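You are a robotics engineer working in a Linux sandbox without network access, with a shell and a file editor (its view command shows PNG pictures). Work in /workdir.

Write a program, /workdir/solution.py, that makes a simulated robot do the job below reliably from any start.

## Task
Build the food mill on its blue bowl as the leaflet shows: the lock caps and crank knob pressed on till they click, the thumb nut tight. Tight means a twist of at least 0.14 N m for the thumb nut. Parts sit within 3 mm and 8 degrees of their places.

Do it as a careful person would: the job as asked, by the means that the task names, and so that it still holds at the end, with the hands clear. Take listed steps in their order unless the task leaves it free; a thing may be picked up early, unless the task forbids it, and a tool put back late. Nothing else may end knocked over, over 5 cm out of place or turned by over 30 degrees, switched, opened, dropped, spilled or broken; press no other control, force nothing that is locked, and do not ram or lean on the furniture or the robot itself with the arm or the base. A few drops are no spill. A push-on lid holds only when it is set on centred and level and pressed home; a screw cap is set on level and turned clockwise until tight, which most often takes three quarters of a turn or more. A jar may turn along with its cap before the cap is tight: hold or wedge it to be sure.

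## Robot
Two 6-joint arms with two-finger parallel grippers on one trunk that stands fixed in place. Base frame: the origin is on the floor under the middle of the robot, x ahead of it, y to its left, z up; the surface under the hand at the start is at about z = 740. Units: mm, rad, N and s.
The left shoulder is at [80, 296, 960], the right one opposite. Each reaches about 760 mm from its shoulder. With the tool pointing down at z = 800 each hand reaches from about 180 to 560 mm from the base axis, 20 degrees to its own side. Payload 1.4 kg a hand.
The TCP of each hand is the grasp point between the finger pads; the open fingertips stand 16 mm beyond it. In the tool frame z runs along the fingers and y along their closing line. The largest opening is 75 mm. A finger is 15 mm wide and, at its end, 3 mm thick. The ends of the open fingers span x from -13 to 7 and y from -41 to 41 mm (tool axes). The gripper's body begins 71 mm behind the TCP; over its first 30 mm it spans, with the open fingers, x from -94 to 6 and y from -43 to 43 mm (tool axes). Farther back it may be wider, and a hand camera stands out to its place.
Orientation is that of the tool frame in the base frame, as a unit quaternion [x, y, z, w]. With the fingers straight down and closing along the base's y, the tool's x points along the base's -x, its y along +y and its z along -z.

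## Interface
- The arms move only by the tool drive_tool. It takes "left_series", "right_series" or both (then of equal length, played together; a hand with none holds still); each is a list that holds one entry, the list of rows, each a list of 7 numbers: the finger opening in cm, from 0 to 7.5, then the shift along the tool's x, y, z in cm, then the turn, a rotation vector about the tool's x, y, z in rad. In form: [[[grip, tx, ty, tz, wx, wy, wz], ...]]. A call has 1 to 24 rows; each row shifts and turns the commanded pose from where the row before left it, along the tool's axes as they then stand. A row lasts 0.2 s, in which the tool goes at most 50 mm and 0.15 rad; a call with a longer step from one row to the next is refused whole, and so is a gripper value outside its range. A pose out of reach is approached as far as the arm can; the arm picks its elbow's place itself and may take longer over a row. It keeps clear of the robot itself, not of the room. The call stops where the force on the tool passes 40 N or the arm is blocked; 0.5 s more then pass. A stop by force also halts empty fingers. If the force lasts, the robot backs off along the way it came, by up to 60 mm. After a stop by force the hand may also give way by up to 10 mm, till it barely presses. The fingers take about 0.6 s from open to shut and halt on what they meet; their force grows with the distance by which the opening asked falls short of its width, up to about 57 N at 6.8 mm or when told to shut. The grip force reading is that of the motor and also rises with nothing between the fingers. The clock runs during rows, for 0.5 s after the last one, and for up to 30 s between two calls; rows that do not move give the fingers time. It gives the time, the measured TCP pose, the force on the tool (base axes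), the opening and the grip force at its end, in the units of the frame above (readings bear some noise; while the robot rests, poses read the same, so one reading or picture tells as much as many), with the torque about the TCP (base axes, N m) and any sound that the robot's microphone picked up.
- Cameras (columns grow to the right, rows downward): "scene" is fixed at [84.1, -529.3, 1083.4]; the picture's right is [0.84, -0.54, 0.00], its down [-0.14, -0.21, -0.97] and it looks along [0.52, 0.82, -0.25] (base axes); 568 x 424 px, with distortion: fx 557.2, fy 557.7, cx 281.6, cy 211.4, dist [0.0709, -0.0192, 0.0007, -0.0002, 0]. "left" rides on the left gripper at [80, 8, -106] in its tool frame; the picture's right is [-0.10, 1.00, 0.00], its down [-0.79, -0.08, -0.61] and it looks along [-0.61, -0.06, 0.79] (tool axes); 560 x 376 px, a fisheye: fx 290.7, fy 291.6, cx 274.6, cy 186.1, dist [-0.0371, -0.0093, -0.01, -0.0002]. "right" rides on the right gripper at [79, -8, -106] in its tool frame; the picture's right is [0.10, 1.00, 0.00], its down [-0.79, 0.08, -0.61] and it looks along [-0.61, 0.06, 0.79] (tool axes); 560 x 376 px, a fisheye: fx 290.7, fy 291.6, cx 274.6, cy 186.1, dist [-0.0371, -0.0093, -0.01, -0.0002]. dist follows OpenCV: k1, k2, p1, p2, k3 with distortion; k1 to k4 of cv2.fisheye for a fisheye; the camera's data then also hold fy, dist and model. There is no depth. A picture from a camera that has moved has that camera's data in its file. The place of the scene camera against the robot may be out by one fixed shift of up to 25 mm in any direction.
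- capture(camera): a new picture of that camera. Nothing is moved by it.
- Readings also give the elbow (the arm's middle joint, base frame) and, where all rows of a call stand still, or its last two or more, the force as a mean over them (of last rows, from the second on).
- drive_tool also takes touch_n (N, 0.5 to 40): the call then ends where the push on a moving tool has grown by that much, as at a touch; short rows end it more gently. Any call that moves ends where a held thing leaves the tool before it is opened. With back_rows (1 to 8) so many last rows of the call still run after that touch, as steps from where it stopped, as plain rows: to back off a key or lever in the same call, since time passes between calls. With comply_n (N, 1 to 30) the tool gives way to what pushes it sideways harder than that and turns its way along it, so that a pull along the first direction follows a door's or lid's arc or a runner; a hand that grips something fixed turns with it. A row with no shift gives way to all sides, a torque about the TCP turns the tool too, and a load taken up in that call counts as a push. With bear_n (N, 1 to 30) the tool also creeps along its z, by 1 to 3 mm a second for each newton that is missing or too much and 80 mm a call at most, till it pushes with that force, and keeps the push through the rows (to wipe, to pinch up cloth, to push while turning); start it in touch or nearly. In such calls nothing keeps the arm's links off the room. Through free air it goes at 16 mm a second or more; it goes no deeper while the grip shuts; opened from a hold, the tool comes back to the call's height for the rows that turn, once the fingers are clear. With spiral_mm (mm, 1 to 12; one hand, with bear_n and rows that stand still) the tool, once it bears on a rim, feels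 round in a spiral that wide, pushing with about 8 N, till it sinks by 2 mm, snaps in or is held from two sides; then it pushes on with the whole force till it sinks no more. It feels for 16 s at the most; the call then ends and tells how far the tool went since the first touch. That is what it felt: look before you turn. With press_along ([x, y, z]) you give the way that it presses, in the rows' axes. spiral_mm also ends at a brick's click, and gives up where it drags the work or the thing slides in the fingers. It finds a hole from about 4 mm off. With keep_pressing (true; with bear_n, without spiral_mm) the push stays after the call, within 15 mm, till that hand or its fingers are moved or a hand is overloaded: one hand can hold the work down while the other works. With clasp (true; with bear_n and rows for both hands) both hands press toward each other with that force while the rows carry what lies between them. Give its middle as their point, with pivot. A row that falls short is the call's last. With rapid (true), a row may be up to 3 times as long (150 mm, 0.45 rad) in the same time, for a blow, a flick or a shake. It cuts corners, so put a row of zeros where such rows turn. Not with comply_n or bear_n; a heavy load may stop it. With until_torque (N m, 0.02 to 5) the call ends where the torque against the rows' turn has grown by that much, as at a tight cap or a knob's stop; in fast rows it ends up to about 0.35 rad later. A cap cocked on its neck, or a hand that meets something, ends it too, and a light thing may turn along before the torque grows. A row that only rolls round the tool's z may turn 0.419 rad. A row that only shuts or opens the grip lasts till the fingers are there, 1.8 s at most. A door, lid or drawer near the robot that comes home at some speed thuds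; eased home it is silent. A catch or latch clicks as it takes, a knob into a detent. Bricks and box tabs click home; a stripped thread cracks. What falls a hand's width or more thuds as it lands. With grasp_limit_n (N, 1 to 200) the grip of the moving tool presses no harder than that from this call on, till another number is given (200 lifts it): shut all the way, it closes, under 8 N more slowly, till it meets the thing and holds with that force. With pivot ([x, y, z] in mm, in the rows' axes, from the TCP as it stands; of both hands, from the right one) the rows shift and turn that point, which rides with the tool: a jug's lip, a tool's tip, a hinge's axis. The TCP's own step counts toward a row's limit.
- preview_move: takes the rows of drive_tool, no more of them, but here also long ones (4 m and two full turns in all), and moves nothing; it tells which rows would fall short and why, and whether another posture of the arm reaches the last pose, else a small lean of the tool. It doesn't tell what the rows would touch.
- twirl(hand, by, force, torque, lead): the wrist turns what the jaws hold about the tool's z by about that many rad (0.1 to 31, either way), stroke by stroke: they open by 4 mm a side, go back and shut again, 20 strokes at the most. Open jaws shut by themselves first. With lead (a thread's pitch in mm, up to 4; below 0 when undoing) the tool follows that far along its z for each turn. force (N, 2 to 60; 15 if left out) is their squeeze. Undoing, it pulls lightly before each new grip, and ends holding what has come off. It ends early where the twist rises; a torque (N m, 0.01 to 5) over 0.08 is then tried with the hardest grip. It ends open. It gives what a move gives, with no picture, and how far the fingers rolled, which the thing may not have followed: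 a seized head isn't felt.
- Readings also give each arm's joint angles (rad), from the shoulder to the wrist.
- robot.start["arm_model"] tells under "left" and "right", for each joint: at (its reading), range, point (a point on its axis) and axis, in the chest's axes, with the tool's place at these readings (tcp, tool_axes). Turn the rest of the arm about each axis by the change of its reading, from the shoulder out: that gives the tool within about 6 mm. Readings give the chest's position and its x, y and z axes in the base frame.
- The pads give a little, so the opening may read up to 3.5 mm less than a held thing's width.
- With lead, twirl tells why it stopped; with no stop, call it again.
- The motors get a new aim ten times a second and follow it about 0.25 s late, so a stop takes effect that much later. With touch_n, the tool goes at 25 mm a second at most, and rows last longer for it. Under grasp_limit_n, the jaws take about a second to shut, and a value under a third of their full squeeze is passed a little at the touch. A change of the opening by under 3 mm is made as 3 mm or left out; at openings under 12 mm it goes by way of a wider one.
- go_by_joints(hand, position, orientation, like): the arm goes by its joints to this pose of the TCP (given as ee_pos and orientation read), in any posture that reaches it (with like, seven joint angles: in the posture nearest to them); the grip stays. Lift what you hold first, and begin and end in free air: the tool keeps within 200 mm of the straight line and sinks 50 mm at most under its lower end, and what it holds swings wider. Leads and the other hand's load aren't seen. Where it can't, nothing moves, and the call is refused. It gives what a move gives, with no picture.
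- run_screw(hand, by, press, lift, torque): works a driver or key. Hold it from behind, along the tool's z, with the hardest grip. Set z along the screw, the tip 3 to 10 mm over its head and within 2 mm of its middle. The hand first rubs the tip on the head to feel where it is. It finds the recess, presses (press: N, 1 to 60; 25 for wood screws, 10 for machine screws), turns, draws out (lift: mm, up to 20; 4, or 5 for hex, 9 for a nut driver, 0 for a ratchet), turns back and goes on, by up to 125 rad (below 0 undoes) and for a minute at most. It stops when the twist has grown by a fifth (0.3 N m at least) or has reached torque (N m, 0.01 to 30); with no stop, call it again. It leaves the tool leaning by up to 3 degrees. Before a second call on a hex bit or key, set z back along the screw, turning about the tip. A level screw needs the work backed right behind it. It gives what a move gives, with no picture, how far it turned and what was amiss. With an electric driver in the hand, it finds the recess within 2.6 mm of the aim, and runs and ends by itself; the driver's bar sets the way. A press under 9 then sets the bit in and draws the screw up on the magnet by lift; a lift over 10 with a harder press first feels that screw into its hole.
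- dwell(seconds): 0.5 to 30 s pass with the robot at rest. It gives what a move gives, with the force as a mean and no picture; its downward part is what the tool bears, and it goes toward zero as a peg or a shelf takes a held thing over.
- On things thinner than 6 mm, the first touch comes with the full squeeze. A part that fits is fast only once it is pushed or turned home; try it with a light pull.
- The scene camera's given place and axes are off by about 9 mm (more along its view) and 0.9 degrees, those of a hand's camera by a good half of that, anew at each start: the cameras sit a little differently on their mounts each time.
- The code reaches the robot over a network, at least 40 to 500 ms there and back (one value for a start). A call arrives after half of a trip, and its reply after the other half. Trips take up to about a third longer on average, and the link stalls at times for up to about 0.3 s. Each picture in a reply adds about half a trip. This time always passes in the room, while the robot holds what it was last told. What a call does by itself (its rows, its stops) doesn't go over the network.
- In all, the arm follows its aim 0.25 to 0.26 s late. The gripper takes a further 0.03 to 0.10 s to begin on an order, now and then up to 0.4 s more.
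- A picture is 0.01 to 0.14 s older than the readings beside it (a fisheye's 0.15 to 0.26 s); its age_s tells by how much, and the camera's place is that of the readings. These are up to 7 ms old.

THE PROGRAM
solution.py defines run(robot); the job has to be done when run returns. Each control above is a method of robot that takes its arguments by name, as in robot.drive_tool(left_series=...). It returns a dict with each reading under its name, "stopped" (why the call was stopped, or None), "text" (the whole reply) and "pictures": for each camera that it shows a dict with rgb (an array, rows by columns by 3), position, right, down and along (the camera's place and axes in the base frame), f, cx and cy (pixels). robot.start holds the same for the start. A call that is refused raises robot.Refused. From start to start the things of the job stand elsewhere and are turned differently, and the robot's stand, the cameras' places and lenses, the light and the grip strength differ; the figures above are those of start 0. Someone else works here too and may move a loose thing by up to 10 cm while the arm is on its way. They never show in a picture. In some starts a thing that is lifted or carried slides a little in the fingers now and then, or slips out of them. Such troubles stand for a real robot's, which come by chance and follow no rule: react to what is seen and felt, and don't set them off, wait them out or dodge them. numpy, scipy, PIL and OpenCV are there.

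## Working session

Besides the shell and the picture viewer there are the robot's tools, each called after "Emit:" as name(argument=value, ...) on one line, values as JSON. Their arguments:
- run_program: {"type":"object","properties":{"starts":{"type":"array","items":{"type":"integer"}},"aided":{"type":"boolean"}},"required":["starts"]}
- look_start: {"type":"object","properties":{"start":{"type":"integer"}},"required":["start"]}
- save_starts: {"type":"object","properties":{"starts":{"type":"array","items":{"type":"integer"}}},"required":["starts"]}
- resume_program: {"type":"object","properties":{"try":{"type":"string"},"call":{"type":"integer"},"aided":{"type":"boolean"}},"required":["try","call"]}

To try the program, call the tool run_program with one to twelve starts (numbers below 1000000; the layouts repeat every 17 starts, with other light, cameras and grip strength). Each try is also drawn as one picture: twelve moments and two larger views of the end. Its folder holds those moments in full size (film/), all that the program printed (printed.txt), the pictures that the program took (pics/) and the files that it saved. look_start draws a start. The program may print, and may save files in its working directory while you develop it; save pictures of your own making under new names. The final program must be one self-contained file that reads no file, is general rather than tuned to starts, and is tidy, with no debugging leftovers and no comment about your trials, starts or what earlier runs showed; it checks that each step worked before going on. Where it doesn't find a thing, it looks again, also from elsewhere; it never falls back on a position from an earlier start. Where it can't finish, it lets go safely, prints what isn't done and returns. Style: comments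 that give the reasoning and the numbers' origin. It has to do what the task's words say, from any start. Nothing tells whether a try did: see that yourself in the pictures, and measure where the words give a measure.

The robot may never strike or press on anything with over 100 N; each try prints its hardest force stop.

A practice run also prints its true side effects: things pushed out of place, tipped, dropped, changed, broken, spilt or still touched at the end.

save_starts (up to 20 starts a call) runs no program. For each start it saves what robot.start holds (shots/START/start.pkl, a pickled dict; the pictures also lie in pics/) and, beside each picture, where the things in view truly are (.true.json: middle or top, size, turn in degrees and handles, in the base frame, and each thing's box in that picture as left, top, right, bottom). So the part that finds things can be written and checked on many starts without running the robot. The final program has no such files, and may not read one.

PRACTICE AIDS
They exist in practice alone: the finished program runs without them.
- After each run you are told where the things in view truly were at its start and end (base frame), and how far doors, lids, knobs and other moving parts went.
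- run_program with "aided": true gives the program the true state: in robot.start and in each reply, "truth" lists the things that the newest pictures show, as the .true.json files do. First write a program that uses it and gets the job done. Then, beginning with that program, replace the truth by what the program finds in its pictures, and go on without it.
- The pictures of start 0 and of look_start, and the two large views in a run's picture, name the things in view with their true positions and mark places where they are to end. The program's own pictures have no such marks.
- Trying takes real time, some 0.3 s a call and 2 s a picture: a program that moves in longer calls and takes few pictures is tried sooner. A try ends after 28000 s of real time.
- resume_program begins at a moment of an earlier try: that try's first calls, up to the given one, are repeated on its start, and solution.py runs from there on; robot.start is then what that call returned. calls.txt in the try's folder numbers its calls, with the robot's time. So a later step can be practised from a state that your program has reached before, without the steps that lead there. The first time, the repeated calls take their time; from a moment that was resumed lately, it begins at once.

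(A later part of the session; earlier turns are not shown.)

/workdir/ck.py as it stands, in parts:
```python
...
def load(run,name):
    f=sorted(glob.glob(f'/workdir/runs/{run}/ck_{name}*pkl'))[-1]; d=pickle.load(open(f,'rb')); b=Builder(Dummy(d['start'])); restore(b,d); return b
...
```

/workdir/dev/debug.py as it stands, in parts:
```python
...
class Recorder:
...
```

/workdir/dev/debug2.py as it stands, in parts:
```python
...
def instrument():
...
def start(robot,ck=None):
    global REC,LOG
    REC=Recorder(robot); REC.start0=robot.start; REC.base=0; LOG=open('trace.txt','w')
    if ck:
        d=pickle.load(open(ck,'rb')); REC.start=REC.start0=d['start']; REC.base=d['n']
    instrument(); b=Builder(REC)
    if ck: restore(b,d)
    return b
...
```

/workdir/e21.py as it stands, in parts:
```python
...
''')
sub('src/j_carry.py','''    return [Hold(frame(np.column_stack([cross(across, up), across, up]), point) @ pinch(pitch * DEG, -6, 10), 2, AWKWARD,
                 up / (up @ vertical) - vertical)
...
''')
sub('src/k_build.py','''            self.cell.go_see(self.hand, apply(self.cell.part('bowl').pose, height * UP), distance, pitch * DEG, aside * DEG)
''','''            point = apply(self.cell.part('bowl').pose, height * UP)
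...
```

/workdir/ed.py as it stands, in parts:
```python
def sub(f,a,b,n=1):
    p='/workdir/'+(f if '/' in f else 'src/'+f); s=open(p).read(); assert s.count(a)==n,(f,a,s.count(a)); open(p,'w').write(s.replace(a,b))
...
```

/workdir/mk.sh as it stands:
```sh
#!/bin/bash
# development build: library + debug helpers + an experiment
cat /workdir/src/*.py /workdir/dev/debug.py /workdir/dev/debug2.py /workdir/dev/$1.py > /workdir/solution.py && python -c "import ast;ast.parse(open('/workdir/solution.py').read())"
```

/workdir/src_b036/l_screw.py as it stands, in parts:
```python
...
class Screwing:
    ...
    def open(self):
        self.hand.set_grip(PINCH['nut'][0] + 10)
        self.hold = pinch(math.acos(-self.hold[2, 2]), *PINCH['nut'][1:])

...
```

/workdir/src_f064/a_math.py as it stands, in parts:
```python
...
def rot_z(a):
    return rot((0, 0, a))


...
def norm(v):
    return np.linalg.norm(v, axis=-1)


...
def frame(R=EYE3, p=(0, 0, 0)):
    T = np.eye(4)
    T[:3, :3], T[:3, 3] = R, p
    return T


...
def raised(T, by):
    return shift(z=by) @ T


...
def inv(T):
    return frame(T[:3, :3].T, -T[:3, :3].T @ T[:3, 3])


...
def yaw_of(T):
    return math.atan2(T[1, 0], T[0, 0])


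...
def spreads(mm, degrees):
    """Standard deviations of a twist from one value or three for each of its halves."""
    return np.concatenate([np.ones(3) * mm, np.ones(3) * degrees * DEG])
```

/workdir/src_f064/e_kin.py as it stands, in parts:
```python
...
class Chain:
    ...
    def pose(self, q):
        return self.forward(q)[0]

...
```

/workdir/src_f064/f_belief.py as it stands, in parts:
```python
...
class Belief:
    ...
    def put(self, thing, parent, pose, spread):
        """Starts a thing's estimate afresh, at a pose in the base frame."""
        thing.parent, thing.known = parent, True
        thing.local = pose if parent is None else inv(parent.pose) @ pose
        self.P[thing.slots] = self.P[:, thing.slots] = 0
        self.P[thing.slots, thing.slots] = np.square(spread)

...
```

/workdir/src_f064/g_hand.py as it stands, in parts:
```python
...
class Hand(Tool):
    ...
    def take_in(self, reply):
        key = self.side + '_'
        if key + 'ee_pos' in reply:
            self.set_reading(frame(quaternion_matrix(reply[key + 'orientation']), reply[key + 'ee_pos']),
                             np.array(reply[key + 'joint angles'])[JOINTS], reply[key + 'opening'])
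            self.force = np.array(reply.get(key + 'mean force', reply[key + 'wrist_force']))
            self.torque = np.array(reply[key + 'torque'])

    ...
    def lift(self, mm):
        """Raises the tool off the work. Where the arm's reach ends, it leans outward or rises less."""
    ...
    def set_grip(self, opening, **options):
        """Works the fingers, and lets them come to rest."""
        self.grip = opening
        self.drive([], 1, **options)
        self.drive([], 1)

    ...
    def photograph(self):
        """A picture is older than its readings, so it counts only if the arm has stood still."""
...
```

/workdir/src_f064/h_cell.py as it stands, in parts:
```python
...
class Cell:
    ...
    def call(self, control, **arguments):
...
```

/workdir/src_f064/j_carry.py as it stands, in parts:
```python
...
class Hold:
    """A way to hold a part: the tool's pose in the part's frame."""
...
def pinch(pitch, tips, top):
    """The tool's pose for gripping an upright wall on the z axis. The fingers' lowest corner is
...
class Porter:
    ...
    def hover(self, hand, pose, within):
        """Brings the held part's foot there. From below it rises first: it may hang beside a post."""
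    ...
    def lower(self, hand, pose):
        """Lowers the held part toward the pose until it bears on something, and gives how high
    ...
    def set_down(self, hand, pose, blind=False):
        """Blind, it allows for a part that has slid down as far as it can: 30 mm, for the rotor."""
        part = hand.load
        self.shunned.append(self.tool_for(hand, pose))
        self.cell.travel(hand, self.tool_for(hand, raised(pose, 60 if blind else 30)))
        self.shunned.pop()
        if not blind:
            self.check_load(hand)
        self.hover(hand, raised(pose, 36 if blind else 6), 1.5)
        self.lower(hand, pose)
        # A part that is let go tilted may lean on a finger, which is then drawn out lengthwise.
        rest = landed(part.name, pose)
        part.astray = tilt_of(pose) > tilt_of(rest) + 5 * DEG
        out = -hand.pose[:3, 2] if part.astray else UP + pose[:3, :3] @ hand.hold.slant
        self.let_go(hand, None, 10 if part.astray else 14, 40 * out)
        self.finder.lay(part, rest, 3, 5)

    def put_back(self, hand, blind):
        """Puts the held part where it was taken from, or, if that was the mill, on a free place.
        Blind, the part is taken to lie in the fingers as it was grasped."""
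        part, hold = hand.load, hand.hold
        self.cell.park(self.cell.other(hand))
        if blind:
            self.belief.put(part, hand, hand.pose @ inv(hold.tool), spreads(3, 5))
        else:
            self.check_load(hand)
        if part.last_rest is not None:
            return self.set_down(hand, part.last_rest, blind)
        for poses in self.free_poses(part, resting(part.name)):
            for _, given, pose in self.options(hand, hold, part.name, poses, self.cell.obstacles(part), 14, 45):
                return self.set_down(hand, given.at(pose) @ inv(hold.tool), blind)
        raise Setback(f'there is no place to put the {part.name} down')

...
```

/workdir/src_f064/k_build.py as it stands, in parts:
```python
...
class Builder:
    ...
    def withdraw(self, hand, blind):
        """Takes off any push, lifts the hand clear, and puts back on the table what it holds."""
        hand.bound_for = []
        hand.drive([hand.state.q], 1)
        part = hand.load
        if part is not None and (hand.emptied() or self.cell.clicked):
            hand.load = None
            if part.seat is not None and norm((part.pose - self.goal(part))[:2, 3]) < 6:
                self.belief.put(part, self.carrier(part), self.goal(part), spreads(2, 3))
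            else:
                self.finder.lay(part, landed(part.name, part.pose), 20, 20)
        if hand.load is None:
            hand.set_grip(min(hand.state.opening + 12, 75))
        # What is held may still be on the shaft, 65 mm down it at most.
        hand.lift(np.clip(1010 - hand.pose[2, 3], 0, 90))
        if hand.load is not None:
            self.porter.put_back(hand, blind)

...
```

View /workdir/v/a.png

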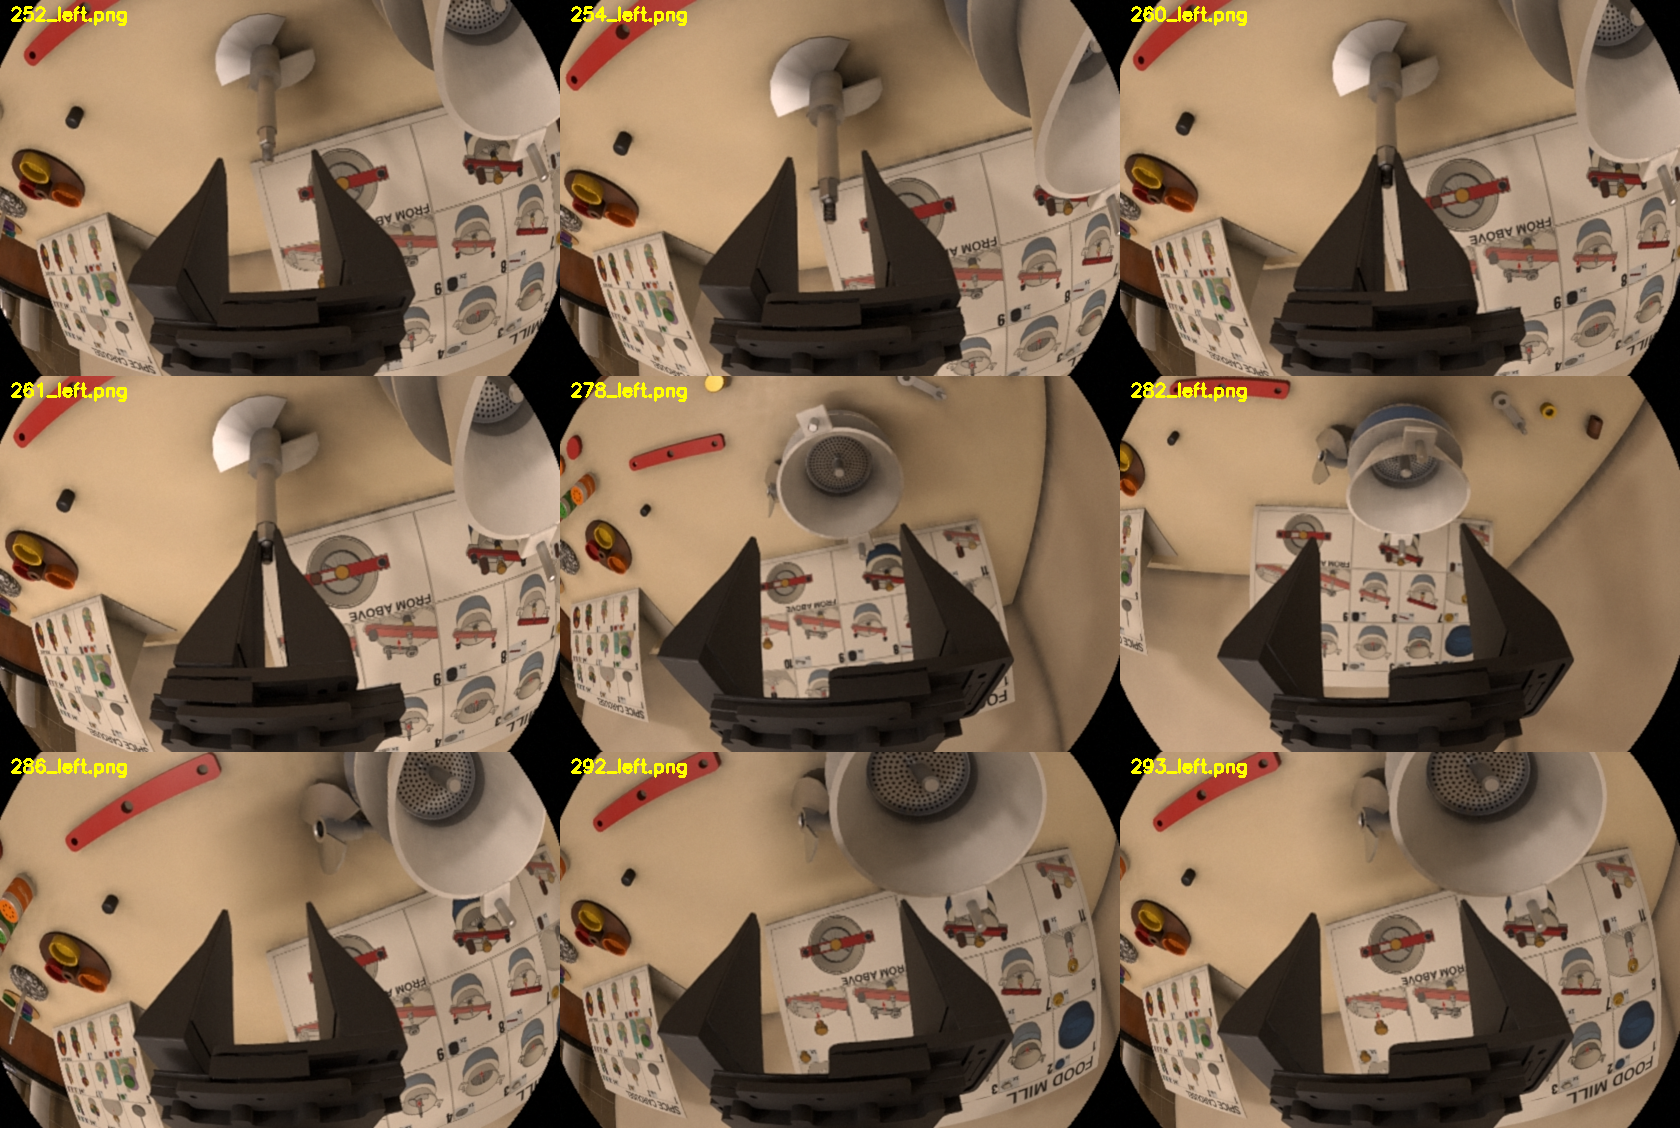

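```bash
cd /workdir; cat > e22.py <<'E'
from ed import *
sub('src/j_carry.py','''        self.hover(hand, raised(pose, 36 if blind else 6), 1.5)
        self.lower(hand, pose)
''','''        self.hover(hand, raised(pose, 36 if blind else 6), 1.5)
        self.land(hand, pose)

    def land(self, hand, pose):
        """Lowers the held part onto the table and lets go of it."""
        part = hand.load
        self.lower(hand, pose)
''')
sub('src/j_carry.py','''    def put_back(self, hand, blind):
''','''    def undo_pick(self, hand):
        """A part that has only just been lifted goes straight back down, for it may have slid and
        hang by its very end. Gives whether that was the case."""
        part, grasped = hand.load, hand.pose @ inv(hand.hold.tool)
        if part.last_rest is None or norm((grasped - part.last_rest)[:2, 3]) > 12:
            return False
        self.belief.put(part, hand, grasped, spreads(3, 5))
        self.land(hand, part.last_rest)
        return True

    def put_back(self, hand, blind):
''')
sub('src/k_build.py','''            hand.set_grip(min(hand.state.opening + 12, 75))
''','''            hand.set_grip(min(hand.state.opening + 12, 75))
        elif self.porter.undo_pick(hand):
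            return
''')
E
python e22.py; sed -n '/def lower/,/def feel/p;/def set_down/,/def put_back/p' src/j_carry.py; cat dev/res.py; cat > dev/slid.py <<'E'


def run(robot):
    global REC,LOG
    now=robot.start
    REC=Recorder(robot); REC.base=0; LOG=open('trace.txt','w')
    REC.start=REC.start0=pickle.load(open('/workdir/shots/211/start.pkl','rb'))
    instrument(); b=Builder(REC); c=b.cell; h=c.left
    for x in c.hands: x.take_in(now)
    print([k for k in now])
    h.aim=h.state.q; h.grip=0; c.right.aim=c.right.state.q
    c.call('dwell',seconds=0.5); h.aim=h.state.q; c.right.aim=c.right.state.q
    r=c.part('rotor'); hd=yaw_of(h.pose)+math.pi; pitch=math.acos(-h.pose[2,2])
    hold=Hold(frame(rot_z(hd))@pinch(pitch,52,77),11,0)
    g=h.pose@inv(hold.tool); print(g.round(2),h.state.opening)
    c.belief.put(r,h,g,spreads(1,1)); h.load,h.hold,h.held_width=r,hold,9.5; r.last_rest=raised(g,-35)
    b.withdraw(h,False); print(h.load,h.pose[:3,3])
    h.lift(60); h.photograph()
    print([(x[2].get('left_ee_pos'),x[2].get('left_mean force'),x[2].get('left_opening')) for x in REC.log])
E
./mk.sh slid
```

```text
    def lower(self, hand, pose):
        """Lowers the held part toward the pose until it bears on something, and gives how high
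        over the pose that is. In free air friction changes the force read by up to 3 N."""
        def height():
            return hand.load.pose[2, 3] - pose[2, 3]

        free, planned, level = hand.force[2], hand.straight(self.tool_for(hand, raised(pose, height())))[-1], height()
        while level > -9 and hand.force[2] < free + 4:
            level -= 3
            q = hand.straight(self.tool_for(hand, raised(pose, level)))[-1]
            hand.drive([hand.aim + q - planned + 0.6 * (planned - hand.state.q)], 2)
            planned = q
            if hand.halted or hand.emptied():
                raise Setback(f'lowering the {hand.load.name} was stopped: {hand.halted}')
        return height() + hand.SAG * (hand.force[2] - free)

    def feel(self, hand, pose):
    def set_down(self, hand, pose, blind=False):
        """Blind, it allows for a part that has slid down as far as it can: 30 mm, for the rotor."""
        part = hand.load
        self.shunned.append(self.tool_for(hand, pose))
        self.cell.travel(hand, self.tool_for(hand, raised(pose, 60 if blind else 30)))
        self.shunned.pop()
        if not blind:
            self.check_load(hand)
        self.hover(hand, raised(pose, 36 if blind else 6), 1.5)
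        self.land(hand, pose)

    def land(self, hand, pose):
        """Lowers the held part onto the table and lets go of it."""
        part = hand.load
        self.lower(hand, pose)
        # A part that is let go tilted may lean on a finger, which is then drawn out lengthwise.
        rest = landed(part.name, pose)
        part.astray = tilt_of(pose) > tilt_of(rest) + 5 * DEG
        out = -hand.pose[:3, 2] if part.astray else UP + pose[:3, :3] @ hand.hold.slant
        self.let_go(hand, None, 10 if part.astray else 14, 40 * out)
        self.finder.lay(part, rest, 3, 5)

    def undo_pick(self, hand):
        """A part that has only just been lifted goes straight back down, for it may have slid and
        hang by its very end. Gives whether that was the case."""
        part, grasped = hand.load, hand.pose @ inv(hand.hold.tool)
        if part.last_rest is None or norm((grasped - part.last_rest)[:2, 3]) > 12:
            return False
        self.belief.put(part, hand, grasped, spreads(3, 5))
        self.land(hand, part.last_rest)
        return True

    def put_back(self, hand, blind):
def run(robot):
    import glob
    global ATTEMPTS
    ATTEMPTS=3
    for ck in [f for p in open('/workdir/resume.txt').read().split() for f in glob.glob('/workdir/runs/'+p+'*.pkl')]:
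        N=pickle.load(open(ck,'rb'))['nodes']; H=[n for n in N if 'state' in n]
        if max(norm(n['state'][0][:3,3]-robot.start[s+'_ee_pos']) for n,s in zip(H,('left','right')))<1: break
    else: return print('no checkpoint')
    b=start(robot,ck); i=int(os.path.basename(ck).split('_')[1]); n=int(open('/workdir/count.txt').read())
    try:
        for p in b.cell.parts[i:i+n]:
            b.cell.clicked=False
            if not b.persist(b.mount,p): print('FAILED',p.name); break
            b.done.append(p)
        b.persist(b.clear_hands)
    except Exception as e:
        import traceback; traceback.print_exc()
    finally: mark(b,'end'); finish()
```

Emit:
save_starts(starts=[211])

```text
shots/211: start.pkl, pics/000_scene.true.json, pics/000_right.true.json, pics/000_left.true.json
```

Emit:
resume_program(try="064_start211", call=233, aided=true)

```text
start 211: the program ran to its end; ended at 227 s after 9 calls; force stops 0; side effects: none; picture: runs/066_start211/film.png
truly, at the start (base frame, mm): mill bowl middle [488.0, 225.0, 771.0], turned -104.0 degrees; mill hopper middle [547.0, 453.0, 786.0], turned 45.0 degrees; sieve disc middle [574.0, -87.0, 754.0], turned 67.0 degrees; mill rotor middle [528.0, 81.0, 790.0], turned -51.0 degrees; rotor spring middle [313.0, 345.0, 750.0], turned -172.0 degrees; spring collar middle [399.0, 399.0, 745.0], turned -108.0 degrees; mill bridge middle [410.0, 3.0, 745.0], turned -101.0 degrees; mill crank middle [420.0, 349.0, 753.0], turned 55.0 degrees; lock cap middle [477.0, -100.0, 748.0], turned 41.0 degrees; lock cap middle [262.0, 109.0, 748.0], turned 75.0 degrees; thumb nut middle [345.0, 111.0, 751.0], turned 18.0 degrees; crank knob middle [390.0, 483.0, 751.0], turned -162.0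 degrees; chili tin middle [371.0, -361.0, 764.0], turned -91.0 degrees; green tin lid middle [286.0, -360.0, 746.0], turned -91.0 degrees; thyme tin middle [372.0, -281.0, 764.0], turned -91.0 degrees; orange tin lid middle [287.0, -280.0, 746.0], turned -91.0 degrees
truly, at the end (base frame, mm): mill bowl middle [488.0, 225.0, 771.0], turned -104.0 degrees; mill hopper middle [488.0, 225.0, 830.0], turned 5.0 degrees; sieve disc middle [488.0, 225.0, 801.0], turned 131.0 degrees; mill rotor middle [530.0, 84.0, 790.0], turned -50.0 degrees; rotor spring middle [313.0, 345.0, 750.0], turned -172.0 degrees; spring collar middle [399.0, 399.0, 745.0], turned -108.0 degrees; mill bridge middle [410.0, 3.0, 745.0], turned -101.0 degrees; mill crank middle [420.0, 349.0, 753.0], turned 55.0 degrees; lock cap middle [477.0, -100.0, 748.0], turned 41.0 degrees; lock cap middle [262.0, 109.0, 748.0], turned 75.0 degrees; thumb nut middle [345.0, 111.0, 751.0], turned 18.0 degrees; crank knob middle [390.0, 483.0, 751.0], turned -162.0 degrees; chili tin middle [371.0, -361.0, 764.0], turned -91.0 degrees; green tin lid middle [286.0, -360.0, 746.0], turned -91.0 degrees; thyme tin middle [372.0, -281.0, 764.0], turned -91.0 degrees; orange tin lid middle [287.0, -280.0, 746.0], turned -91.0 degrees
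['stopped', 'text', 'clock', 'left_ee_pos', 'left_orientation', 'left_wrist_force', 'left_torque', 'left_opening', 'left_grip_force', 'left_joint angles', 'left_elbow', 'right_ee_pos', 'right_orientation', 'right_wrist_force', 'right_torque', 'right_opening', 'right_grip_force', 'right_joint angles', 'right_elbow', "left joints allow a turn about the tool's z of", 'chest position', 'chest axes', 'truth', 'pictures', 'arm_model']
[[  1.     0.01   0.01 533.11]
 [ -0.01   1.     0.02  76.91]
 [ -0.01  -0.02   1.   772.26]
 [  0.     0.     0.     1.  ]] 7.4
None [529.25  79.5  870.4 ]
[([528.9, 79.7, 841.5], [-3.88, 1.56, -0.87], 7.4), ([529.0, 79.7, 841.5], [-3.66, 1.45, -0.96], 7.4), ([528.8, 79.5, 840.6], [-3.14, 1.91, 2.41], 7.4), ([528.3, 79.8, 839.4], [-1.14, 0.79, 10.45], 7.4), ([527.2, 80.9, 832.8], [-0.27, 0.06, 2.78], 21.4), ([527.7, 80.7, 832.9], [1.7, -0.77, 0.26], 21.4), ([529.2, 79.4, 870.4], [1.18, -0.73, -0.93], 21.4), ([529.0, 79.7, 931.9], [-1.16, 0.43, -1.28], 21.4), (None, None, None)]
```

```bash
cd /workdir; ./mk.sh full; cp -r src src_f067
```

```text
(no output)
```

Emit:
run_program(starts=[212,213,214,215,216,217,218,219,220,221,222,223], aided=true)

```text
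start 212: the program ran to its end; ended at 1563 s after 1371 calls; force stops 0; side effects: none; picture: runs/067_start212/film.png
truly, at the start (base frame, mm): mill bowl middle [514.0, 116.0, 771.0], turned -92.0 degrees; mill hopper middle [561.0, 349.0, 786.0], turned -138.0 degrees; sieve disc middle [570.0, -169.0, 754.0], turned 142.0 degrees; mill rotor middle [564.0, -33.0, 790.0], turned -40.0 degrees; rotor spring middle [423.0, -223.0, 750.0], turned 115.0 degrees; spring collar middle [301.0, -192.0, 745.0], turned 59.0 degrees; mill bridge middle [399.0, -77.0, 745.0], turned 37.0 degrees; mill crank middle [345.0, 335.0, 753.0], turned -126.0 degrees; lock cap middle [474.0, 242.0, 748.0], turned -11.0 degrees; lock cap middle [305.0, 142.0, 748.0], turned -88.0 degrees; thumb nut middle [343.0, 16.0, 751.0], turned 59.0 degrees; crank knob middle [387.0, 216.0, 751.0], turned -70.0 degrees; red tin lid middle [324.0, -306.0, 746.0], turned -91.0 degrees; annatto tin middle [409.0, -307.0, 764.0], turned -91.0 degrees; orange tin lid middle [322.0, -386.0, 746.0], turned -91.0 degrees; thyme tin middle [407.0, -387.0, 764.0], turned -91.0 degrees
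truly, at the end (base frame, mm): mill bowl middle [515.0, 117.0, 771.0], turned -94.0 degrees; mill hopper middle [514.0, 118.0, 830.0], turned 168.0 degrees; sieve disc middle [515.0, 118.0, 801.0], turned -123.0 degrees; mill rotor middle [515.0, 118.0, 840.0], turned -92.0 degrees; rotor spring middle [515.0, 119.0, 834.0], turned 99.0 degrees; spring collar middle [515.0, 118.0, 849.0], turned 52.0 degrees; mill bridge middle [515.0, 118.0, 860.0], turned -12.0 degrees; mill crank middle [515.0, 142.0, 881.0], turned 89.0 degrees; lock cap middle [443.0, 133.0, 873.0], turned -38.0 degrees; lock cap middle [586.0, 102.0, 873.0], turned -69.0 degrees; thumb nut middle [515.0, 118.0, 890.0], turned 39.0 degrees; crank knob middle [515.0, 166.0, 890.0], turned 166.0 degrees; orange tin lid middle [322.0, -386.0, 746.0], turned -91.0 degrees; green tin lid middle [321.0, -466.0, 746.0], turned -91.0 degrees; thyme tin middle [407.0, -387.0, 764.0], turned -91.0 degrees; chili tin middle [406.0, -467.0, 764.0], turned -91.0 degrees
The food mill is built.

start 213: the program ran to its end; ended at 1629 s after 1384 calls; force stops 0; side effects: none; picture: runs/067_start213/film.png
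truly, at the start (base frame, mm): mill bowl middle [490.0, 76.0, 771.0], turned -91.0 degrees; mill hopper middle [518.0, 280.0, 786.0], turned -79.0 degrees; sieve disc middle [587.0, -210.0, 754.0], turned 17.0 degrees; mill rotor middle [350.0, -18.0, 790.0], turned 109.0 degrees; rotor spring middle [518.0, -112.0, 750.0], turned 147.0 degrees; spring collar middle [265.0, 171.0, 745.0], turned 112.0 degrees; mill bridge middle [334.0, -214.0, 745.0], turned 8.0 degrees; mill crank middle [355.0, 346.0, 753.0], turned -139.0 degrees; lock cap middle [338.0, 244.0, 748.0], turned 1.0 degrees; lock cap middle [394.0, -130.0, 748.0], turned -56.0 degrees; thumb nut middle [239.0, -22.0, 751.0], turned 36.0 degrees; crank knob middle [296.0, 93.0, 751.0], turned -89.0 degrees; annatto tin middle [373.0, -343.0, 764.0], turned -91.0 degrees; red tin lid middle [288.0, -341.0, 746.0], turned -91.0 degrees; thyme tin middle [372.0, -423.0, 764.0], turned -91.0 degrees; orange tin lid middle [287.0, -421.0, 746.0], turned -91.0 degrees
truly, at the end (base frame, mm): mill bowl middle [489.0, 75.0, 771.0], turned -91.0 degrees; mill hopper middle [489.0, 76.0, 830.0], turned -61.0 degrees; sieve disc middle [490.0, 77.0, 801.0], turned 94.0 degrees; mill rotor middle [490.0, 77.0, 840.0], turned -119.0 degrees; mill bridge middle [490.0, 77.0, 860.0], turned -61.0 degrees; mill crank middle [480.0, 56.0, 881.0], turned -116.0 degrees; lock cap middle [455.0, 140.0, 873.0], turned -13.0 degrees; lock cap middle [525.0, 12.0, 875.0], turned -36.0 degrees; thumb nut middle [490.0, 77.0, 890.0], turned -166.0 degrees; crank knob middle [470.0, 34.0, 890.0], turned 149.0 degrees; thyme tin middle [372.0, -423.0, 764.0], turned -91.0 degrees; orange tin lid middle [287.0, -421.0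, 746.0], turned -91.0 degrees; annatto tin middle [373.0, -343.0, 764.0], turned -91.0 degrees; red tin lid middle [288.0, -341.0, 746.0], turned -91.0 degrees; chili tin middle [371.0, -503.0, 764.0], turned -91.0 degrees; green tin lid middle [286.0, -501.0, 746.0], turned -91.0 degrees
The food mill is built.

start 214: the program ran to its end; ended at 1591 s after 1446 calls; force stops 0; side effects: none; picture: runs/067_start214/film.png
truly, at the start (base frame, mm): mill bowl middle [464.0, 70.0, 771.0], turned -103.0 degrees; mill hopper middle [518.0, 302.0, 786.0], turned -120.0 degrees; sieve disc middle [607.0, -200.0, 754.0], turned -70.0 degrees; mill rotor middle [528.0, -111.0, 790.0], turned -60.0 degrees; rotor spring middle [421.0, -125.0, 750.0], turned -20.0 degrees; spring collar middle [285.0, 304.0, 745.0], turned 160.0 degrees; mill bridge middle [356.0, -190.0, 745.0], turned -28.0 degrees; mill crank middle [343.0, 289.0, 753.0], turned -139.0 degrees; lock cap middle [302.0, 202.0, 748.0], turned 140.0 degrees; lock cap middle [308.0, 29.0, 748.0], turned 40.0 degrees; thumb nut middle [267.0, 1.0, 751.0], turned -179.0 degrees; crank knob middle [358.0, 225.0, 751.0], turned 55.0 degrees; annatto tin middle [373.0, -343.0, 764.0], turned -91.0 degrees; red tin lid middle [288.0, -341.0, 746.0], turned -91.0 degrees; thyme tin middle [372.0, -423.0, 764.0], turned -91.0 degrees; orange tin lid middle [287.0, -421.0, 746.0], turned -91.0 degrees
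truly, at the end (base frame, mm): mill bowl middle [464.0, 70.0, 771.0], turned -104.0 degrees; mill hopper middle [464.0, 71.0, 830.0], turned 159.0 degrees; sieve disc middle [465.0, 71.0, 801.0], turned -36.0 degrees; mill rotor middle [466.0, 71.0, 840.0], turned -90.0 degrees; rotor spring middle [465.0, 70.0, 834.0], turned -34.0 degrees; spring collar middle [465.0, 70.0, 849.0], turned 43.0 degrees; mill bridge middle [465.0, 71.0, 860.0], turned -21.0 degrees; mill crank middle [444.0, 82.0, 881.0], turned 150.0 degrees; lock cap middle [532.0, 45.0, 873.0], turned 150.0 degrees; lock cap middle [396.0, 97.0, 873.0], turned 48.0 degrees; thumb nut middle [465.0, 71.0, 890.0], turned -173.0 degrees; crank knob middle [423.0, 95.0, 890.0], turned 149.0 degrees; thyme tin middle [372.0, -423.0, 764.0], turned -91.0 degrees; orange tin lid middle [287.0, -421.0, 746.0], turned -91.0 degrees; annatto tin middle [373.0, -343.0, 764.0], turned -91.0 degrees; red tin lid middle [288.0, -341.0, 746.0], turned -91.0 degrees
The food mill is built.

start 215: the program ran to its end; ended at 1774 s after 1421 calls; force stops 0; side effects: none; picture: runs/067_start215/film.png
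truly, at the start (base frame, mm): mill bowl middle [538.0, 151.0, 771.0], turned -89.0 degrees; mill hopper middle [585.0, 353.0, 786.0], turned -72.0 degrees; sieve disc middle [640.0, -144.0, 754.0], turned -39.0 degrees; mill rotor middle [603.0, 1.0, 790.0], turned -54.0 degrees; rotor spring middle [452.0, 257.0, 750.0], turned -30.0 degrees; spring collar middle [327.0, 281.0, 745.0], turned -25.0 degrees; mill bridge middle [474.0, -70.0, 745.0], turned 26.0 degrees; mill crank middle [415.0, 304.0, 753.0], turned 59.0 degrees; lock cap middle [389.0, 241.0, 748.0], turned -160.0 degrees; lock cap middle [322.0, 121.0, 748.0], turned -25.0 degrees; thumb nut middle [397.0, 115.0, 751.0], turned 94.0 degrees; crank knob middle [337.0, 66.0, 751.0], turned -65.0 degrees; red tin lid middle [359.0, -271.0, 746.0], turned -91.0 degrees; annatto tin middle [444.0, -272.0, 764.0], turned -91.0 degrees; orange tin lid middle [358.0, -351.0, 746.0], turned -91.0 degrees; thyme tin middle [443.0, -352.0, 764.0], turned -91.0 degrees
truly, at the end (base frame, mm): mill bowl middle [538.0, 151.0, 771.0], turned -90.0 degrees; mill hopper middle [537.0, 151.0, 830.0], turned -33.0 degrees; sieve disc middle [536.0, 152.0, 801.0], turned -1.0 degrees; mill rotor middle [536.0, 152.0, 840.0], turned 148.0 degrees; rotor spring middle [537.0, 152.0, 834.0], turned 117.0 degrees; spring collar middle [536.0, 152.0, 849.0], turned 159.0 degrees; mill bridge middle [537.0, 151.0, 860.0], turned -33.0 degrees; mill crank middle [514.0, 143.0, 881.0], turned -157.0 degrees; lock cap middle [476.0, 191.0, 873.0], turned -166.0 degrees; lock cap middle [598.0, 111.0, 873.0], turned -11.0 degrees; thumb nut middle [536.0, 152.0, 890.0], turned -31.0 degrees; crank knob middle [492.0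, 133.0, 890.0], turned 112.0 degrees; green tin lid middle [356.0, -431.0, 746.0], turned -91.0 degrees; orange tin lid middle [358.0, -351.0, 746.0], turned -91.0 degrees; chili tin middle [441.0, -432.0, 764.0], turned -91.0 degrees; thyme tin middle [443.0, -352.0, 764.0], turned -91.0 degrees
The food mill is built.

start 216: the program ran to its end; ended at 2141 s after 1546 calls; force stops 0; side effects: none; picture: runs/067_start216/film.png
truly, at the start (base frame, mm): mill bowl middle [560.0, 146.0, 771.0], turned -91.0 degrees; mill hopper middle [549.0, 383.0, 786.0], turned -131.0 degrees; sieve disc middle [656.0, -167.0, 754.0], turned -37.0 degrees; mill rotor middle [376.0, 51.0, 790.0], turned 71.0 degrees; rotor spring middle [466.0, 242.0, 750.0], turned 162.0 degrees; spring collar middle [435.0, 287.0, 745.0], turned -84.0 degrees; mill bridge middle [513.0, -104.0, 745.0], turned -141.0 degrees; mill crank middle [346.0, 402.0, 753.0], turned -108.0 degrees; lock cap middle [412.0, 214.0, 748.0], turned -113.0 degrees; lock cap middle [588.0, 1.0, 748.0], turned -108.0 degrees; thumb nut middle [522.0, 18.0, 751.0], turned 35.0 degrees; crank knob middle [346.0, 324.0, 751.0], turned -122.0 degrees; red tin lid middle [359.0, -271.0, 746.0], turned -91.0 degrees; annatto tin middle [444.0, -272.0, 764.0], turned -91.0 degrees; orange tin lid middle [358.0, -351.0, 746.0], turned -91.0 degrees; thyme tin middle [443.0, -352.0, 764.0], turned -91.0 degrees
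truly, at the end (base frame, mm): mill bowl middle [560.0, 143.0, 771.0], turned -96.0 degrees; mill hopper middle [561.0, 144.0, 830.0], turned 174.0 degrees; sieve disc middle [562.0, 145.0, 801.0], turned -3.0 degrees; mill rotor middle [562.0, 145.0, 840.0], turned 162.0 degrees; rotor spring middle [562.0, 145.0, 834.0], turned -160.0 degrees; spring collar middle [561.0, 146.0, 849.0], turned -16.0 degrees; mill bridge middle [562.0, 145.0, 860.0], turned -6.0 degrees; mill crank middle [544.0, 129.0, 881.0], turned -139.0 degrees; lock cap middle [634.0, 137.0, 873.0], turned -117.0 degrees; lock cap middle [489.0, 151.0, 873.0], turned -94.0 degrees; thumb nut middle [562.0, 145.0, 890.0], turned 131.0 degrees; crank knob middle [526.0, 113.0, 890.0], turned 172.0 degrees; green tin lid middle [356.0, -431.0, 746.0], turned -91.0 degrees; orange tin lid middle [358.0, -351.0, 746.0], turned -91.0 degrees; chili tin middle [441.0, -432.0, 764.0], turned -91.0 degrees; thyme tin middle [443.0, -352.0, 764.0], turned -91.0 degrees
The food mill is built.

start 217: the program ran to its end; ended at 1908 s after 1521 calls; force stops 0; side effects: none; picture: runs/067_start217/film.png
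truly, at the start (base frame, mm): mill bowl middle [552.0, 141.0, 771.0], turned -104.0 degrees; mill hopper middle [590.0, 355.0, 786.0], turned -76.0 degrees; sieve disc middle [639.0, -139.0, 754.0], turned 37.0 degrees; mill rotor middle [593.0, -14.0, 790.0], turned -54.0 degrees; rotor spring middle [351.0, -168.0, 750.0], turned 94.0 degrees; spring collar middle [332.0, 415.0, 745.0], turned 42.0 degrees; mill bridge middle [478.0, -90.0, 745.0], turned -169.0 degrees; mill crank middle [403.0, 421.0, 753.0], turned 160.0 degrees; lock cap middle [366.0, 293.0, 748.0], turned 57.0 degrees; lock cap middle [386.0, 73.0, 748.0], turned 105.0 degrees; thumb nut middle [404.0, 211.0, 751.0], turned 48.0 degrees; crank knob middle [349.0, 107.0, 751.0], turned 68.0 degrees; red tin lid middle [359.0, -271.0, 746.0], turned -91.0 degrees; annatto tin middle [444.0, -272.0, 764.0], turned -91.0 degrees; orange tin lid middle [358.0, -351.0, 746.0], turned -91.0 degrees; thyme tin middle [443.0, -352.0, 764.0], turned -91.0 degrees
truly, at the end (base frame, mm): mill bowl middle [556.0, 140.0, 771.0], turned -104.0 degrees; mill hopper middle [557.0, 139.0, 830.0], turned -32.0 degrees; sieve disc middle [558.0, 139.0, 801.0], turned 75.0 degrees; mill rotor middle [558.0, 139.0, 840.0], turned -91.0 degrees; mill bridge middle [557.0, 139.0, 860.0], turned 148.0 degrees; mill crank middle [559.0, 163.0, 881.0], turned 87.0 degrees; lock cap middle [619.0, 101.0, 875.0], turned 38.0 degrees; lock cap middle [494.0, 177.0, 873.0], turned 117.0 degrees; thumb nut middle [558.0, 139.0, 890.0], turned 7.0 degrees; crank knob middle [560.0, 187.0, 890.0], turned 162.0 degrees; green tin lid middle [356.0, -431.0, 746.0], turned -91.0 degrees; orange tin lid middle [358.0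, -351.0, 746.0], turned -91.0 degrees; chili tin middle [441.0, -432.0, 764.0], turned -91.0 degrees; thyme tin middle [443.0, -352.0, 764.0], turned -91.0 degrees; red tin lid middle [359.0, -271.0, 746.0], turned -91.0 degrees; annatto tin middle [444.0, -272.0, 764.0], turned -91.0 degrees
Setback: the disc is not where it was seen.
The food mill is built.

start 218: the program ran to its end; ended at 1278 s after 1343 calls; force stops 0; side effects: none; picture: runs/067_start218/film.png
truly, at the start (base frame, mm): mill bowl middle [514.0, 123.0, 771.0], turned -111.0 degrees; mill hopper middle [554.0, 319.0, 786.0], turned -75.0 degrees; sieve disc middle [642.0, -178.0, 754.0], turned 57.0 degrees; mill rotor middle [539.0, -51.0, 790.0], turned -51.0 degrees; rotor spring middle [385.0, 60.0, 750.0], turned -27.0 degrees; spring collar middle [295.0, 62.0, 745.0], turned -55.0 degrees; mill bridge middle [415.0, -156.0, 745.0], turned 93.0 degrees; mill crank middle [350.0, 153.0, 753.0], turned -4.0 degrees; lock cap middle [433.0, -44.0, 748.0], turned 73.0 degrees; lock cap middle [463.0, -251.0, 748.0], turned -43.0 degrees; thumb nut middle [440.0, 237.0, 751.0], turned -65.0 degrees; crank knob middle [299.0, 276.0, 751.0], turned 119.0 degrees; red tin lid middle [324.0, -306.0, 746.0], turned -91.0 degrees; annatto tin middle [409.0, -307.0, 764.0], turned -91.0 degrees; orange tin lid middle [322.0, -386.0, 746.0], turned -91.0 degrees; thyme tin middle [407.0, -387.0, 764.0], turned -91.0 degrees
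truly, at the end (base frame, mm): mill bowl middle [514.0, 123.0, 771.0], turned -111.0 degrees; mill hopper middle [515.0, 122.0, 830.0], turned -35.0 degrees; mill rotor middle [516.0, 121.0, 840.0], turned -35.0 degrees; rotor spring middle [517.0, 121.0, 834.0], turned -14.0 degrees; spring collar middle [517.0, 121.0, 849.0], turned -28.0 degrees; mill bridge middle [516.0, 122.0, 860.0], turned 145.0 degrees; mill crank middle [537.0, 108.0, 880.0], turned -35.0 degrees; lock cap middle [575.0, 81.0, 873.0], turned 102.0 degrees; lock cap middle [455.0, 163.0, 873.0], turned 13.0 degrees; thumb nut middle [444.0, 179.0, 751.0], turned -67.0 degrees; crank knob middle [299.0, 276.0, 751.0], turned 119.0 degrees; orange tin lid middle [322.0, -386.0, 746.0], turned -91.0 degrees; green tin lid middle [321.0, -466.0, 746.0], turned -91.0 degrees; thyme tin middle [407.0, -387.0, 764.0], turned -91.0 degrees; chili tin middle [406.0, -467.0, 764.0], turned -91.0 degrees; red tin lid middle [324.0, -306.0, 746.0], turned -91.0 degrees
Setback: the left arm was stopped: stopped in row 6 (left hand): the held thing left the tool; the commanded pose is now the measured one.
Setback: the nut is not where it was seen.
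Setback: no clear way for the left arm.
Setback: no clear way for the left arm.
Setback: no clear way for the left arm.
Not put on: nut, knob.

start 219: the program ran to its end; ended at 771 s after 603 calls; force stops 0; side effects: none; picture: runs/067_start219/film.png
truly, at the start (base frame, mm): mill bowl middle [481.0, 92.0, 771.0], turned -96.0 degrees; mill hopper middle [573.0, 341.0, 786.0], turned 44.0 degrees; sieve disc middle [317.0, -215.0, 754.0], turned 116.0 degrees; mill rotor middle [550.0, -85.0, 790.0], turned -43.0 degrees; rotor spring middle [387.0, -29.0, 750.0], turned 116.0 degrees; spring collar middle [296.0, 334.0, 745.0], turned -30.0 degrees; mill bridge middle [485.0, -134.0, 745.0], turned -35.0 degrees; mill crank middle [399.0, 300.0, 753.0], turned 122.0 degrees; lock cap middle [290.0, 17.0, 748.0], turned 168.0 degrees; lock cap middle [284.0, 124.0, 748.0], turned 7.0 degrees; thumb nut middle [244.0, -103.0, 751.0], turned 38.0 degrees; crank knob middle [331.0, -71.0, 751.0], turned -13.0 degrees; annatto tin middle [373.0, -343.0, 764.0], turned -91.0 degrees; red tin lid middle [288.0, -341.0, 746.0], turned -91.0 degrees; thyme tin middle [372.0, -423.0, 764.0], turned -91.0 degrees; orange tin lid middle [287.0, -421.0, 746.0], turned -91.0 degrees
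truly, at the end (base frame, mm): mill bowl middle [481.0, 92.0, 771.0], turned -96.0 degrees; mill hopper middle [481.0, 92.0, 830.0], turned -11.0 degrees; sieve disc middle [481.0, 92.0, 801.0], turned 159.0 degrees; mill rotor middle [546.0, 1.0, 758.0], turned 46.0 degrees; rotor spring middle [387.0, -29.0, 750.0], turned 116.0 degrees; mill bridge middle [485.0, -134.0, 745.0], turned -35.0 degrees; lock cap middle [290.0, 17.0, 748.0], turned 168.0 degrees; lock cap middle [284.0, 124.0, 748.0], turned 7.0 degrees; thumb nut middle [244.0, -103.0, 751.0], turned 38.0 degrees; crank knob middle [331.0, -71.0, 751.0], turned -13.0 degrees; thyme tin middle [372.0, -423.0, 764.0], turned -91.0 degrees; orange tin lid middle [287.0, -421.0, 746.0], turned -91.0 degrees; annatto tin middle [373.0, -343.0, 764.0], turned -91.0 degrees; red tin lid middle [288.0, -341.0, 746.0], turned -91.0 degrees; chili tin middle [371.0, -503.0, 764.0], turned -91.0 degrees; green tin lid middle [286.0, -501.0, 746.0], turned -91.0 degrees
Setback: the left arm was stopped: stopped in row 8 (left hand): the held thing left the tool; the commanded pose is now the measured one.
Setback: there is no way to hold the rotor.
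Setback: there is no way to hold the rotor.
Setback: there is no way to hold the rotor.
Not put on: rotor, spring, collar, bridge, cap, cap, crank, nut, knob.

start 220: the program ran to its end; ended at 1552 s after 1378 calls; force stops 0; side effects: none; picture: runs/067_start220/film.png
truly, at the start (base frame, mm): mill bowl middle [515.0, 191.0, 771.0], turned -112.0 degrees; mill hopper middle [461.0, 423.0, 786.0], turned -58.0 degrees; sieve disc middle [449.0, -2.0, 754.0], turned 161.0 degrees; mill rotor middle [584.0, 15.0, 790.0], turned -47.0 degrees; rotor spring middle [340.0, 28.0, 750.0], turned -4.0 degrees; spring collar middle [348.0, 214.0, 745.0], turned -105.0 degrees; mill bridge middle [329.0, -112.0, 745.0], turned -147.0 degrees; mill crank middle [371.0, 128.0, 753.0], turned 162.0 degrees; lock cap middle [360.0, 64.0, 748.0], turned -82.0 degrees; lock cap middle [311.0, -3.0, 748.0], turned -27.0 degrees; thumb nut middle [561.0, -130.0, 751.0], turned 154.0 degrees; crank knob middle [325.0, 279.0, 751.0], turned 156.0 degrees; red tin lid middle [324.0, -235.0, 746.0], turned -91.0 degrees; annatto tin middle [409.0, -237.0, 764.0], turned -91.0 degrees; orange tin lid middle [322.0, -315.0, 746.0], turned -91.0 degrees; thyme tin middle [407.0, -317.0, 764.0], turned -91.0 degrees
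truly, at the end (base frame, mm): mill bowl middle [514.0, 191.0, 771.0], turned -113.0 degrees; mill hopper middle [513.0, 191.0, 830.0], turned -28.0 degrees; sieve disc middle [512.0, 192.0, 801.0], turned -171.0 degrees; mill rotor middle [513.0, 192.0, 840.0], turned -58.0 degrees; rotor spring middle [513.0, 192.0, 834.0], turned -2.0 degrees; spring collar middle [513.0, 192.0, 849.0], turned -138.0 degrees; mill bridge middle [512.0, 192.0, 860.0], turned -28.0 degrees; mill crank middle [500.0, 212.0, 881.0], turned 122.0 degrees; lock cap middle [449.0, 226.0, 873.0], turned -50.0 degrees; lock cap middle [578.0, 157.0, 875.0], turned 4.0 degrees; thumb nut middle [513.0, 192.0, 890.0], turned 161.0 degrees; crank knob middle [487.0, 233.0, 890.0], turned 177.0 degrees; green tin lid middle [321.0, -395.0, 746.0], turned -91.0 degrees; chili tin middle [406.0, -397.0, 764.0], turned -91.0 degrees; orange tin lid middle [322.0, -315.0, 746.0], turned -91.0 degrees; thyme tin middle [407.0, -317.0, 764.0], turned -91.0 degrees
The food mill is built.

start 221: the program ran to its end; ended at 1939 s after 1409 calls; force stops 0; side effects: none; picture: runs/067_start221/film.png
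truly, at the start (base frame, mm): mill bowl middle [525.0, 252.0, 771.0], turned -91.0 degrees; mill hopper middle [553.0, 457.0, 786.0], turned -79.0 degrees; sieve disc middle [614.0, -77.0, 754.0], turned -123.0 degrees; mill rotor middle [570.0, 109.0, 790.0], turned -51.0 degrees; rotor spring middle [348.0, 419.0, 750.0], turned 7.0 degrees; spring collar middle [342.0, 238.0, 745.0], turned -31.0 degrees; mill bridge middle [449.0, -15.0, 745.0], turned 49.0 degrees; mill crank middle [382.0, 536.0, 753.0], turned 162.0 degrees; lock cap middle [413.0, 94.0, 748.0], turned 126.0 degrees; lock cap middle [384.0, 294.0, 748.0], turned 119.0 degrees; thumb nut middle [409.0, 190.0, 751.0], turned 179.0 degrees; crank knob middle [300.0, 105.0, 751.0], turned -149.0 degrees; red tin lid middle [324.0, -165.0, 746.0], turned -91.0 degrees; annatto tin middle [409.0, -166.0, 764.0], turned -91.0 degrees; orange tin lid middle [322.0, -245.0, 746.0], turned -91.0 degrees; thyme tin middle [407.0, -246.0, 764.0], turned -91.0 degrees
truly, at the end (base frame, mm): mill bowl middle [526.0, 253.0, 771.0], turned -92.0 degrees; mill hopper middle [527.0, 253.0, 830.0], turned -165.0 degrees; sieve disc middle [527.0, 254.0, 801.0], turned -68.0 degrees; mill rotor middle [527.0, 254.0, 840.0], turned -60.0 degrees; rotor spring middle [527.0, 254.0, 834.0], turned -57.0 degrees; spring collar middle [527.0, 254.0, 849.0], turned -57.0 degrees; mill bridge middle [527.0, 254.0, 860.0], turned 15.0 degrees; mill crank middle [516.0, 275.0, 881.0], turned 116.0 degrees; lock cap middle [456.0, 234.0, 873.0], turned 145.0 degrees; lock cap middle [597.0, 272.0, 873.0], turned 122.0 degrees; thumb nut middle [527.0, 254.0, 890.0], turned 141.0 degrees; crank knob middle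 [505.0, 297.0, 890.0], turned -167.0 degrees; green tin lid middle [321.0, -324.0, 746.0], turned -91.0 degrees; chili tin middle [406.0, -326.0, 764.0], turned -91.0 degrees; spacer tube middle [318.0, -544.0, 765.0], turned -91.0 degrees; basil tin middle [403.0, -546.0, 766.0], turned -91.0 degrees
The food mill is built.

start 222: the program ran to its end; ended at 2360 s after 1786 calls; force stops 0; side effects: none; picture: runs/067_start222/film.png
truly, at the start (base frame, mm): mill bowl middle [517.0, 151.0, 771.0], turned -95.0 degrees; mill hopper middle [565.0, 402.0, 786.0], turned 151.0 degrees; sieve disc middle [661.0, -114.0, 754.0], turned 120.0 degrees; mill rotor middle [565.0, -28.0, 790.0], turned -34.0 degrees; rotor spring middle [371.0, 309.0, 750.0], turned 60.0 degrees; spring collar middle [420.0, 287.0, 745.0], turned -24.0 degrees; mill bridge middle [427.0, -141.0, 745.0], turned 49.0 degrees; mill crank middle [360.0, 448.0, 753.0], turned -118.0 degrees; lock cap middle [476.0, 21.0, 748.0], turned 60.0 degrees; lock cap middle [336.0, 255.0, 748.0], turned 20.0 degrees; thumb nut middle [386.0, -106.0, 751.0], turned -135.0 degrees; crank knob middle [358.0, 53.0, 751.0], turned 75.0 degrees; green tin lid middle [356.0, -431.0, 746.0], turned -91.0 degrees; orange tin lid middle [358.0, -351.0, 746.0], turned -91.0 degrees; chili tin middle [441.0, -432.0, 764.0], turned -91.0 degrees; thyme tin middle [443.0, -352.0, 764.0], turned -91.0 degrees
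truly, at the end (base frame, mm): mill bowl middle [517.0, 150.0, 771.0], turned -97.0 degrees; mill hopper middle [517.0, 149.0, 830.0], turned 146.0 degrees; sieve disc middle [517.0, 149.0, 801.0], turned 168.0 degrees; mill rotor middle [518.0, 149.0, 840.0], turned 42.0 degrees; mill bridge middle [517.0, 149.0, 860.0], turned -34.0 degrees; mill crank middle [500.0, 133.0, 881.0], turned -138.0 degrees; lock cap middle [456.0, 190.0, 873.0], turned 83.0 degrees; lock cap middle [577.0, 109.0, 873.0], turned 17.0 degrees; thumb nut middle [518.0, 149.0, 890.0], turned -27.0 degrees; crank knob middle [482.0, 117.0, 890.0], turned 152.0 degrees; green tin lid middle [356.0, -431.0, 746.0], turned -91.0 degrees; orange tin lid middle [358.0, -351.0, 746.0], turned -91.0 degrees; chili tin middle [441.0, -432.0, 764.0], turned -91.0 degrees; thyme tin middle [443.0, -352.0, 764.0], turned -91.0 degrees; red tin lid middle [359.0, -271.0, 746.0], turned -91.0 degrees; annatto tin middle [444.0, -272.0, 764.0], turned -91.0 degrees
Setback: the hopper is not where it was seen.
Setback: the crank stays 5 degrees askew on the shaft.
The food mill is built.

start 223: the program ran to its end; ended at 2414 s after 1725 calls; force stops 0; side effects: none; picture: runs/067_start223/film.png
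truly, at the start (base frame, mm): mill bowl middle [560.0, 146.0, 771.0], turned -91.0 degrees; mill hopper middle [589.0, 351.0, 786.0], turned -79.0 degrees; sieve disc middle [653.0, -117.0, 754.0], turned -83.0 degrees; mill rotor middle [598.0, 11.0, 790.0], turned -51.0 degrees; rotor spring middle [368.0, 372.0, 750.0], turned -2.0 degrees; spring collar middle [459.0, 418.0, 745.0], turned -98.0 degrees; mill bridge middle [492.0, -75.0, 745.0], turned -120.0 degrees; mill crank middle [473.0, 244.0, 753.0], turned 38.0 degrees; lock cap middle [326.0, -90.0, 748.0], turned -162.0 degrees; lock cap middle [584.0, -70.0, 748.0], turned -166.0 degrees; thumb nut middle [526.0, -172.0, 751.0], turned -27.0 degrees; crank knob middle [404.0, 297.0, 751.0], turned 10.0 degrees; red tin lid middle [359.0, -271.0, 746.0], turned -91.0 degrees; annatto tin middle [444.0, -272.0, 764.0], turned -91.0 degrees; orange tin lid middle [358.0, -351.0, 746.0], turned -91.0 degrees; thyme tin middle [443.0, -352.0, 764.0], turned -91.0 degrees
truly, at the end (base frame, mm): mill bowl middle [565.0, 145.0, 771.0], turned -93.0 degrees; mill hopper middle [566.0, 145.0, 830.0], turned 176.0 degrees; sieve disc middle [567.0, 146.0, 801.0], turned -34.0 degrees; mill rotor middle [568.0, 146.0, 840.0], turned 158.0 degrees; rotor spring middle [567.0, 145.0, 834.0], turned 174.0 degrees; spring collar middle [568.0, 145.0, 849.0], turned 90.0 degrees; mill bridge middle [567.0, 145.0, 860.0], turned -4.0 degrees; mill crank middle [549.0, 131.0, 881.0], turned -144.0 degrees; lock cap middle [494.0, 150.0, 873.0], turned -120.0 degrees; lock cap middle [639.0, 140.0, 873.0], turned -153.0 degrees; thumb nut middle [568.0, 145.0, 890.0], turned -128.0 degrees; crank knob middle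 [529.0, 117.0, 890.0], turned 163.0 degrees; green tin lid middle [356.0, -431.0, 746.0], turned -91.0 degrees; orange tin lid middle [358.0, -351.0, 746.0], turned -91.0 degrees; chili tin middle [441.0, -432.0, 764.0], turned -91.0 degrees; thyme tin middle [443.0, -352.0, 764.0], turned -91.0 degrees
Setback: the spring sits 1.8 mm high and leans by 10 degrees.
The food mill is built.
```

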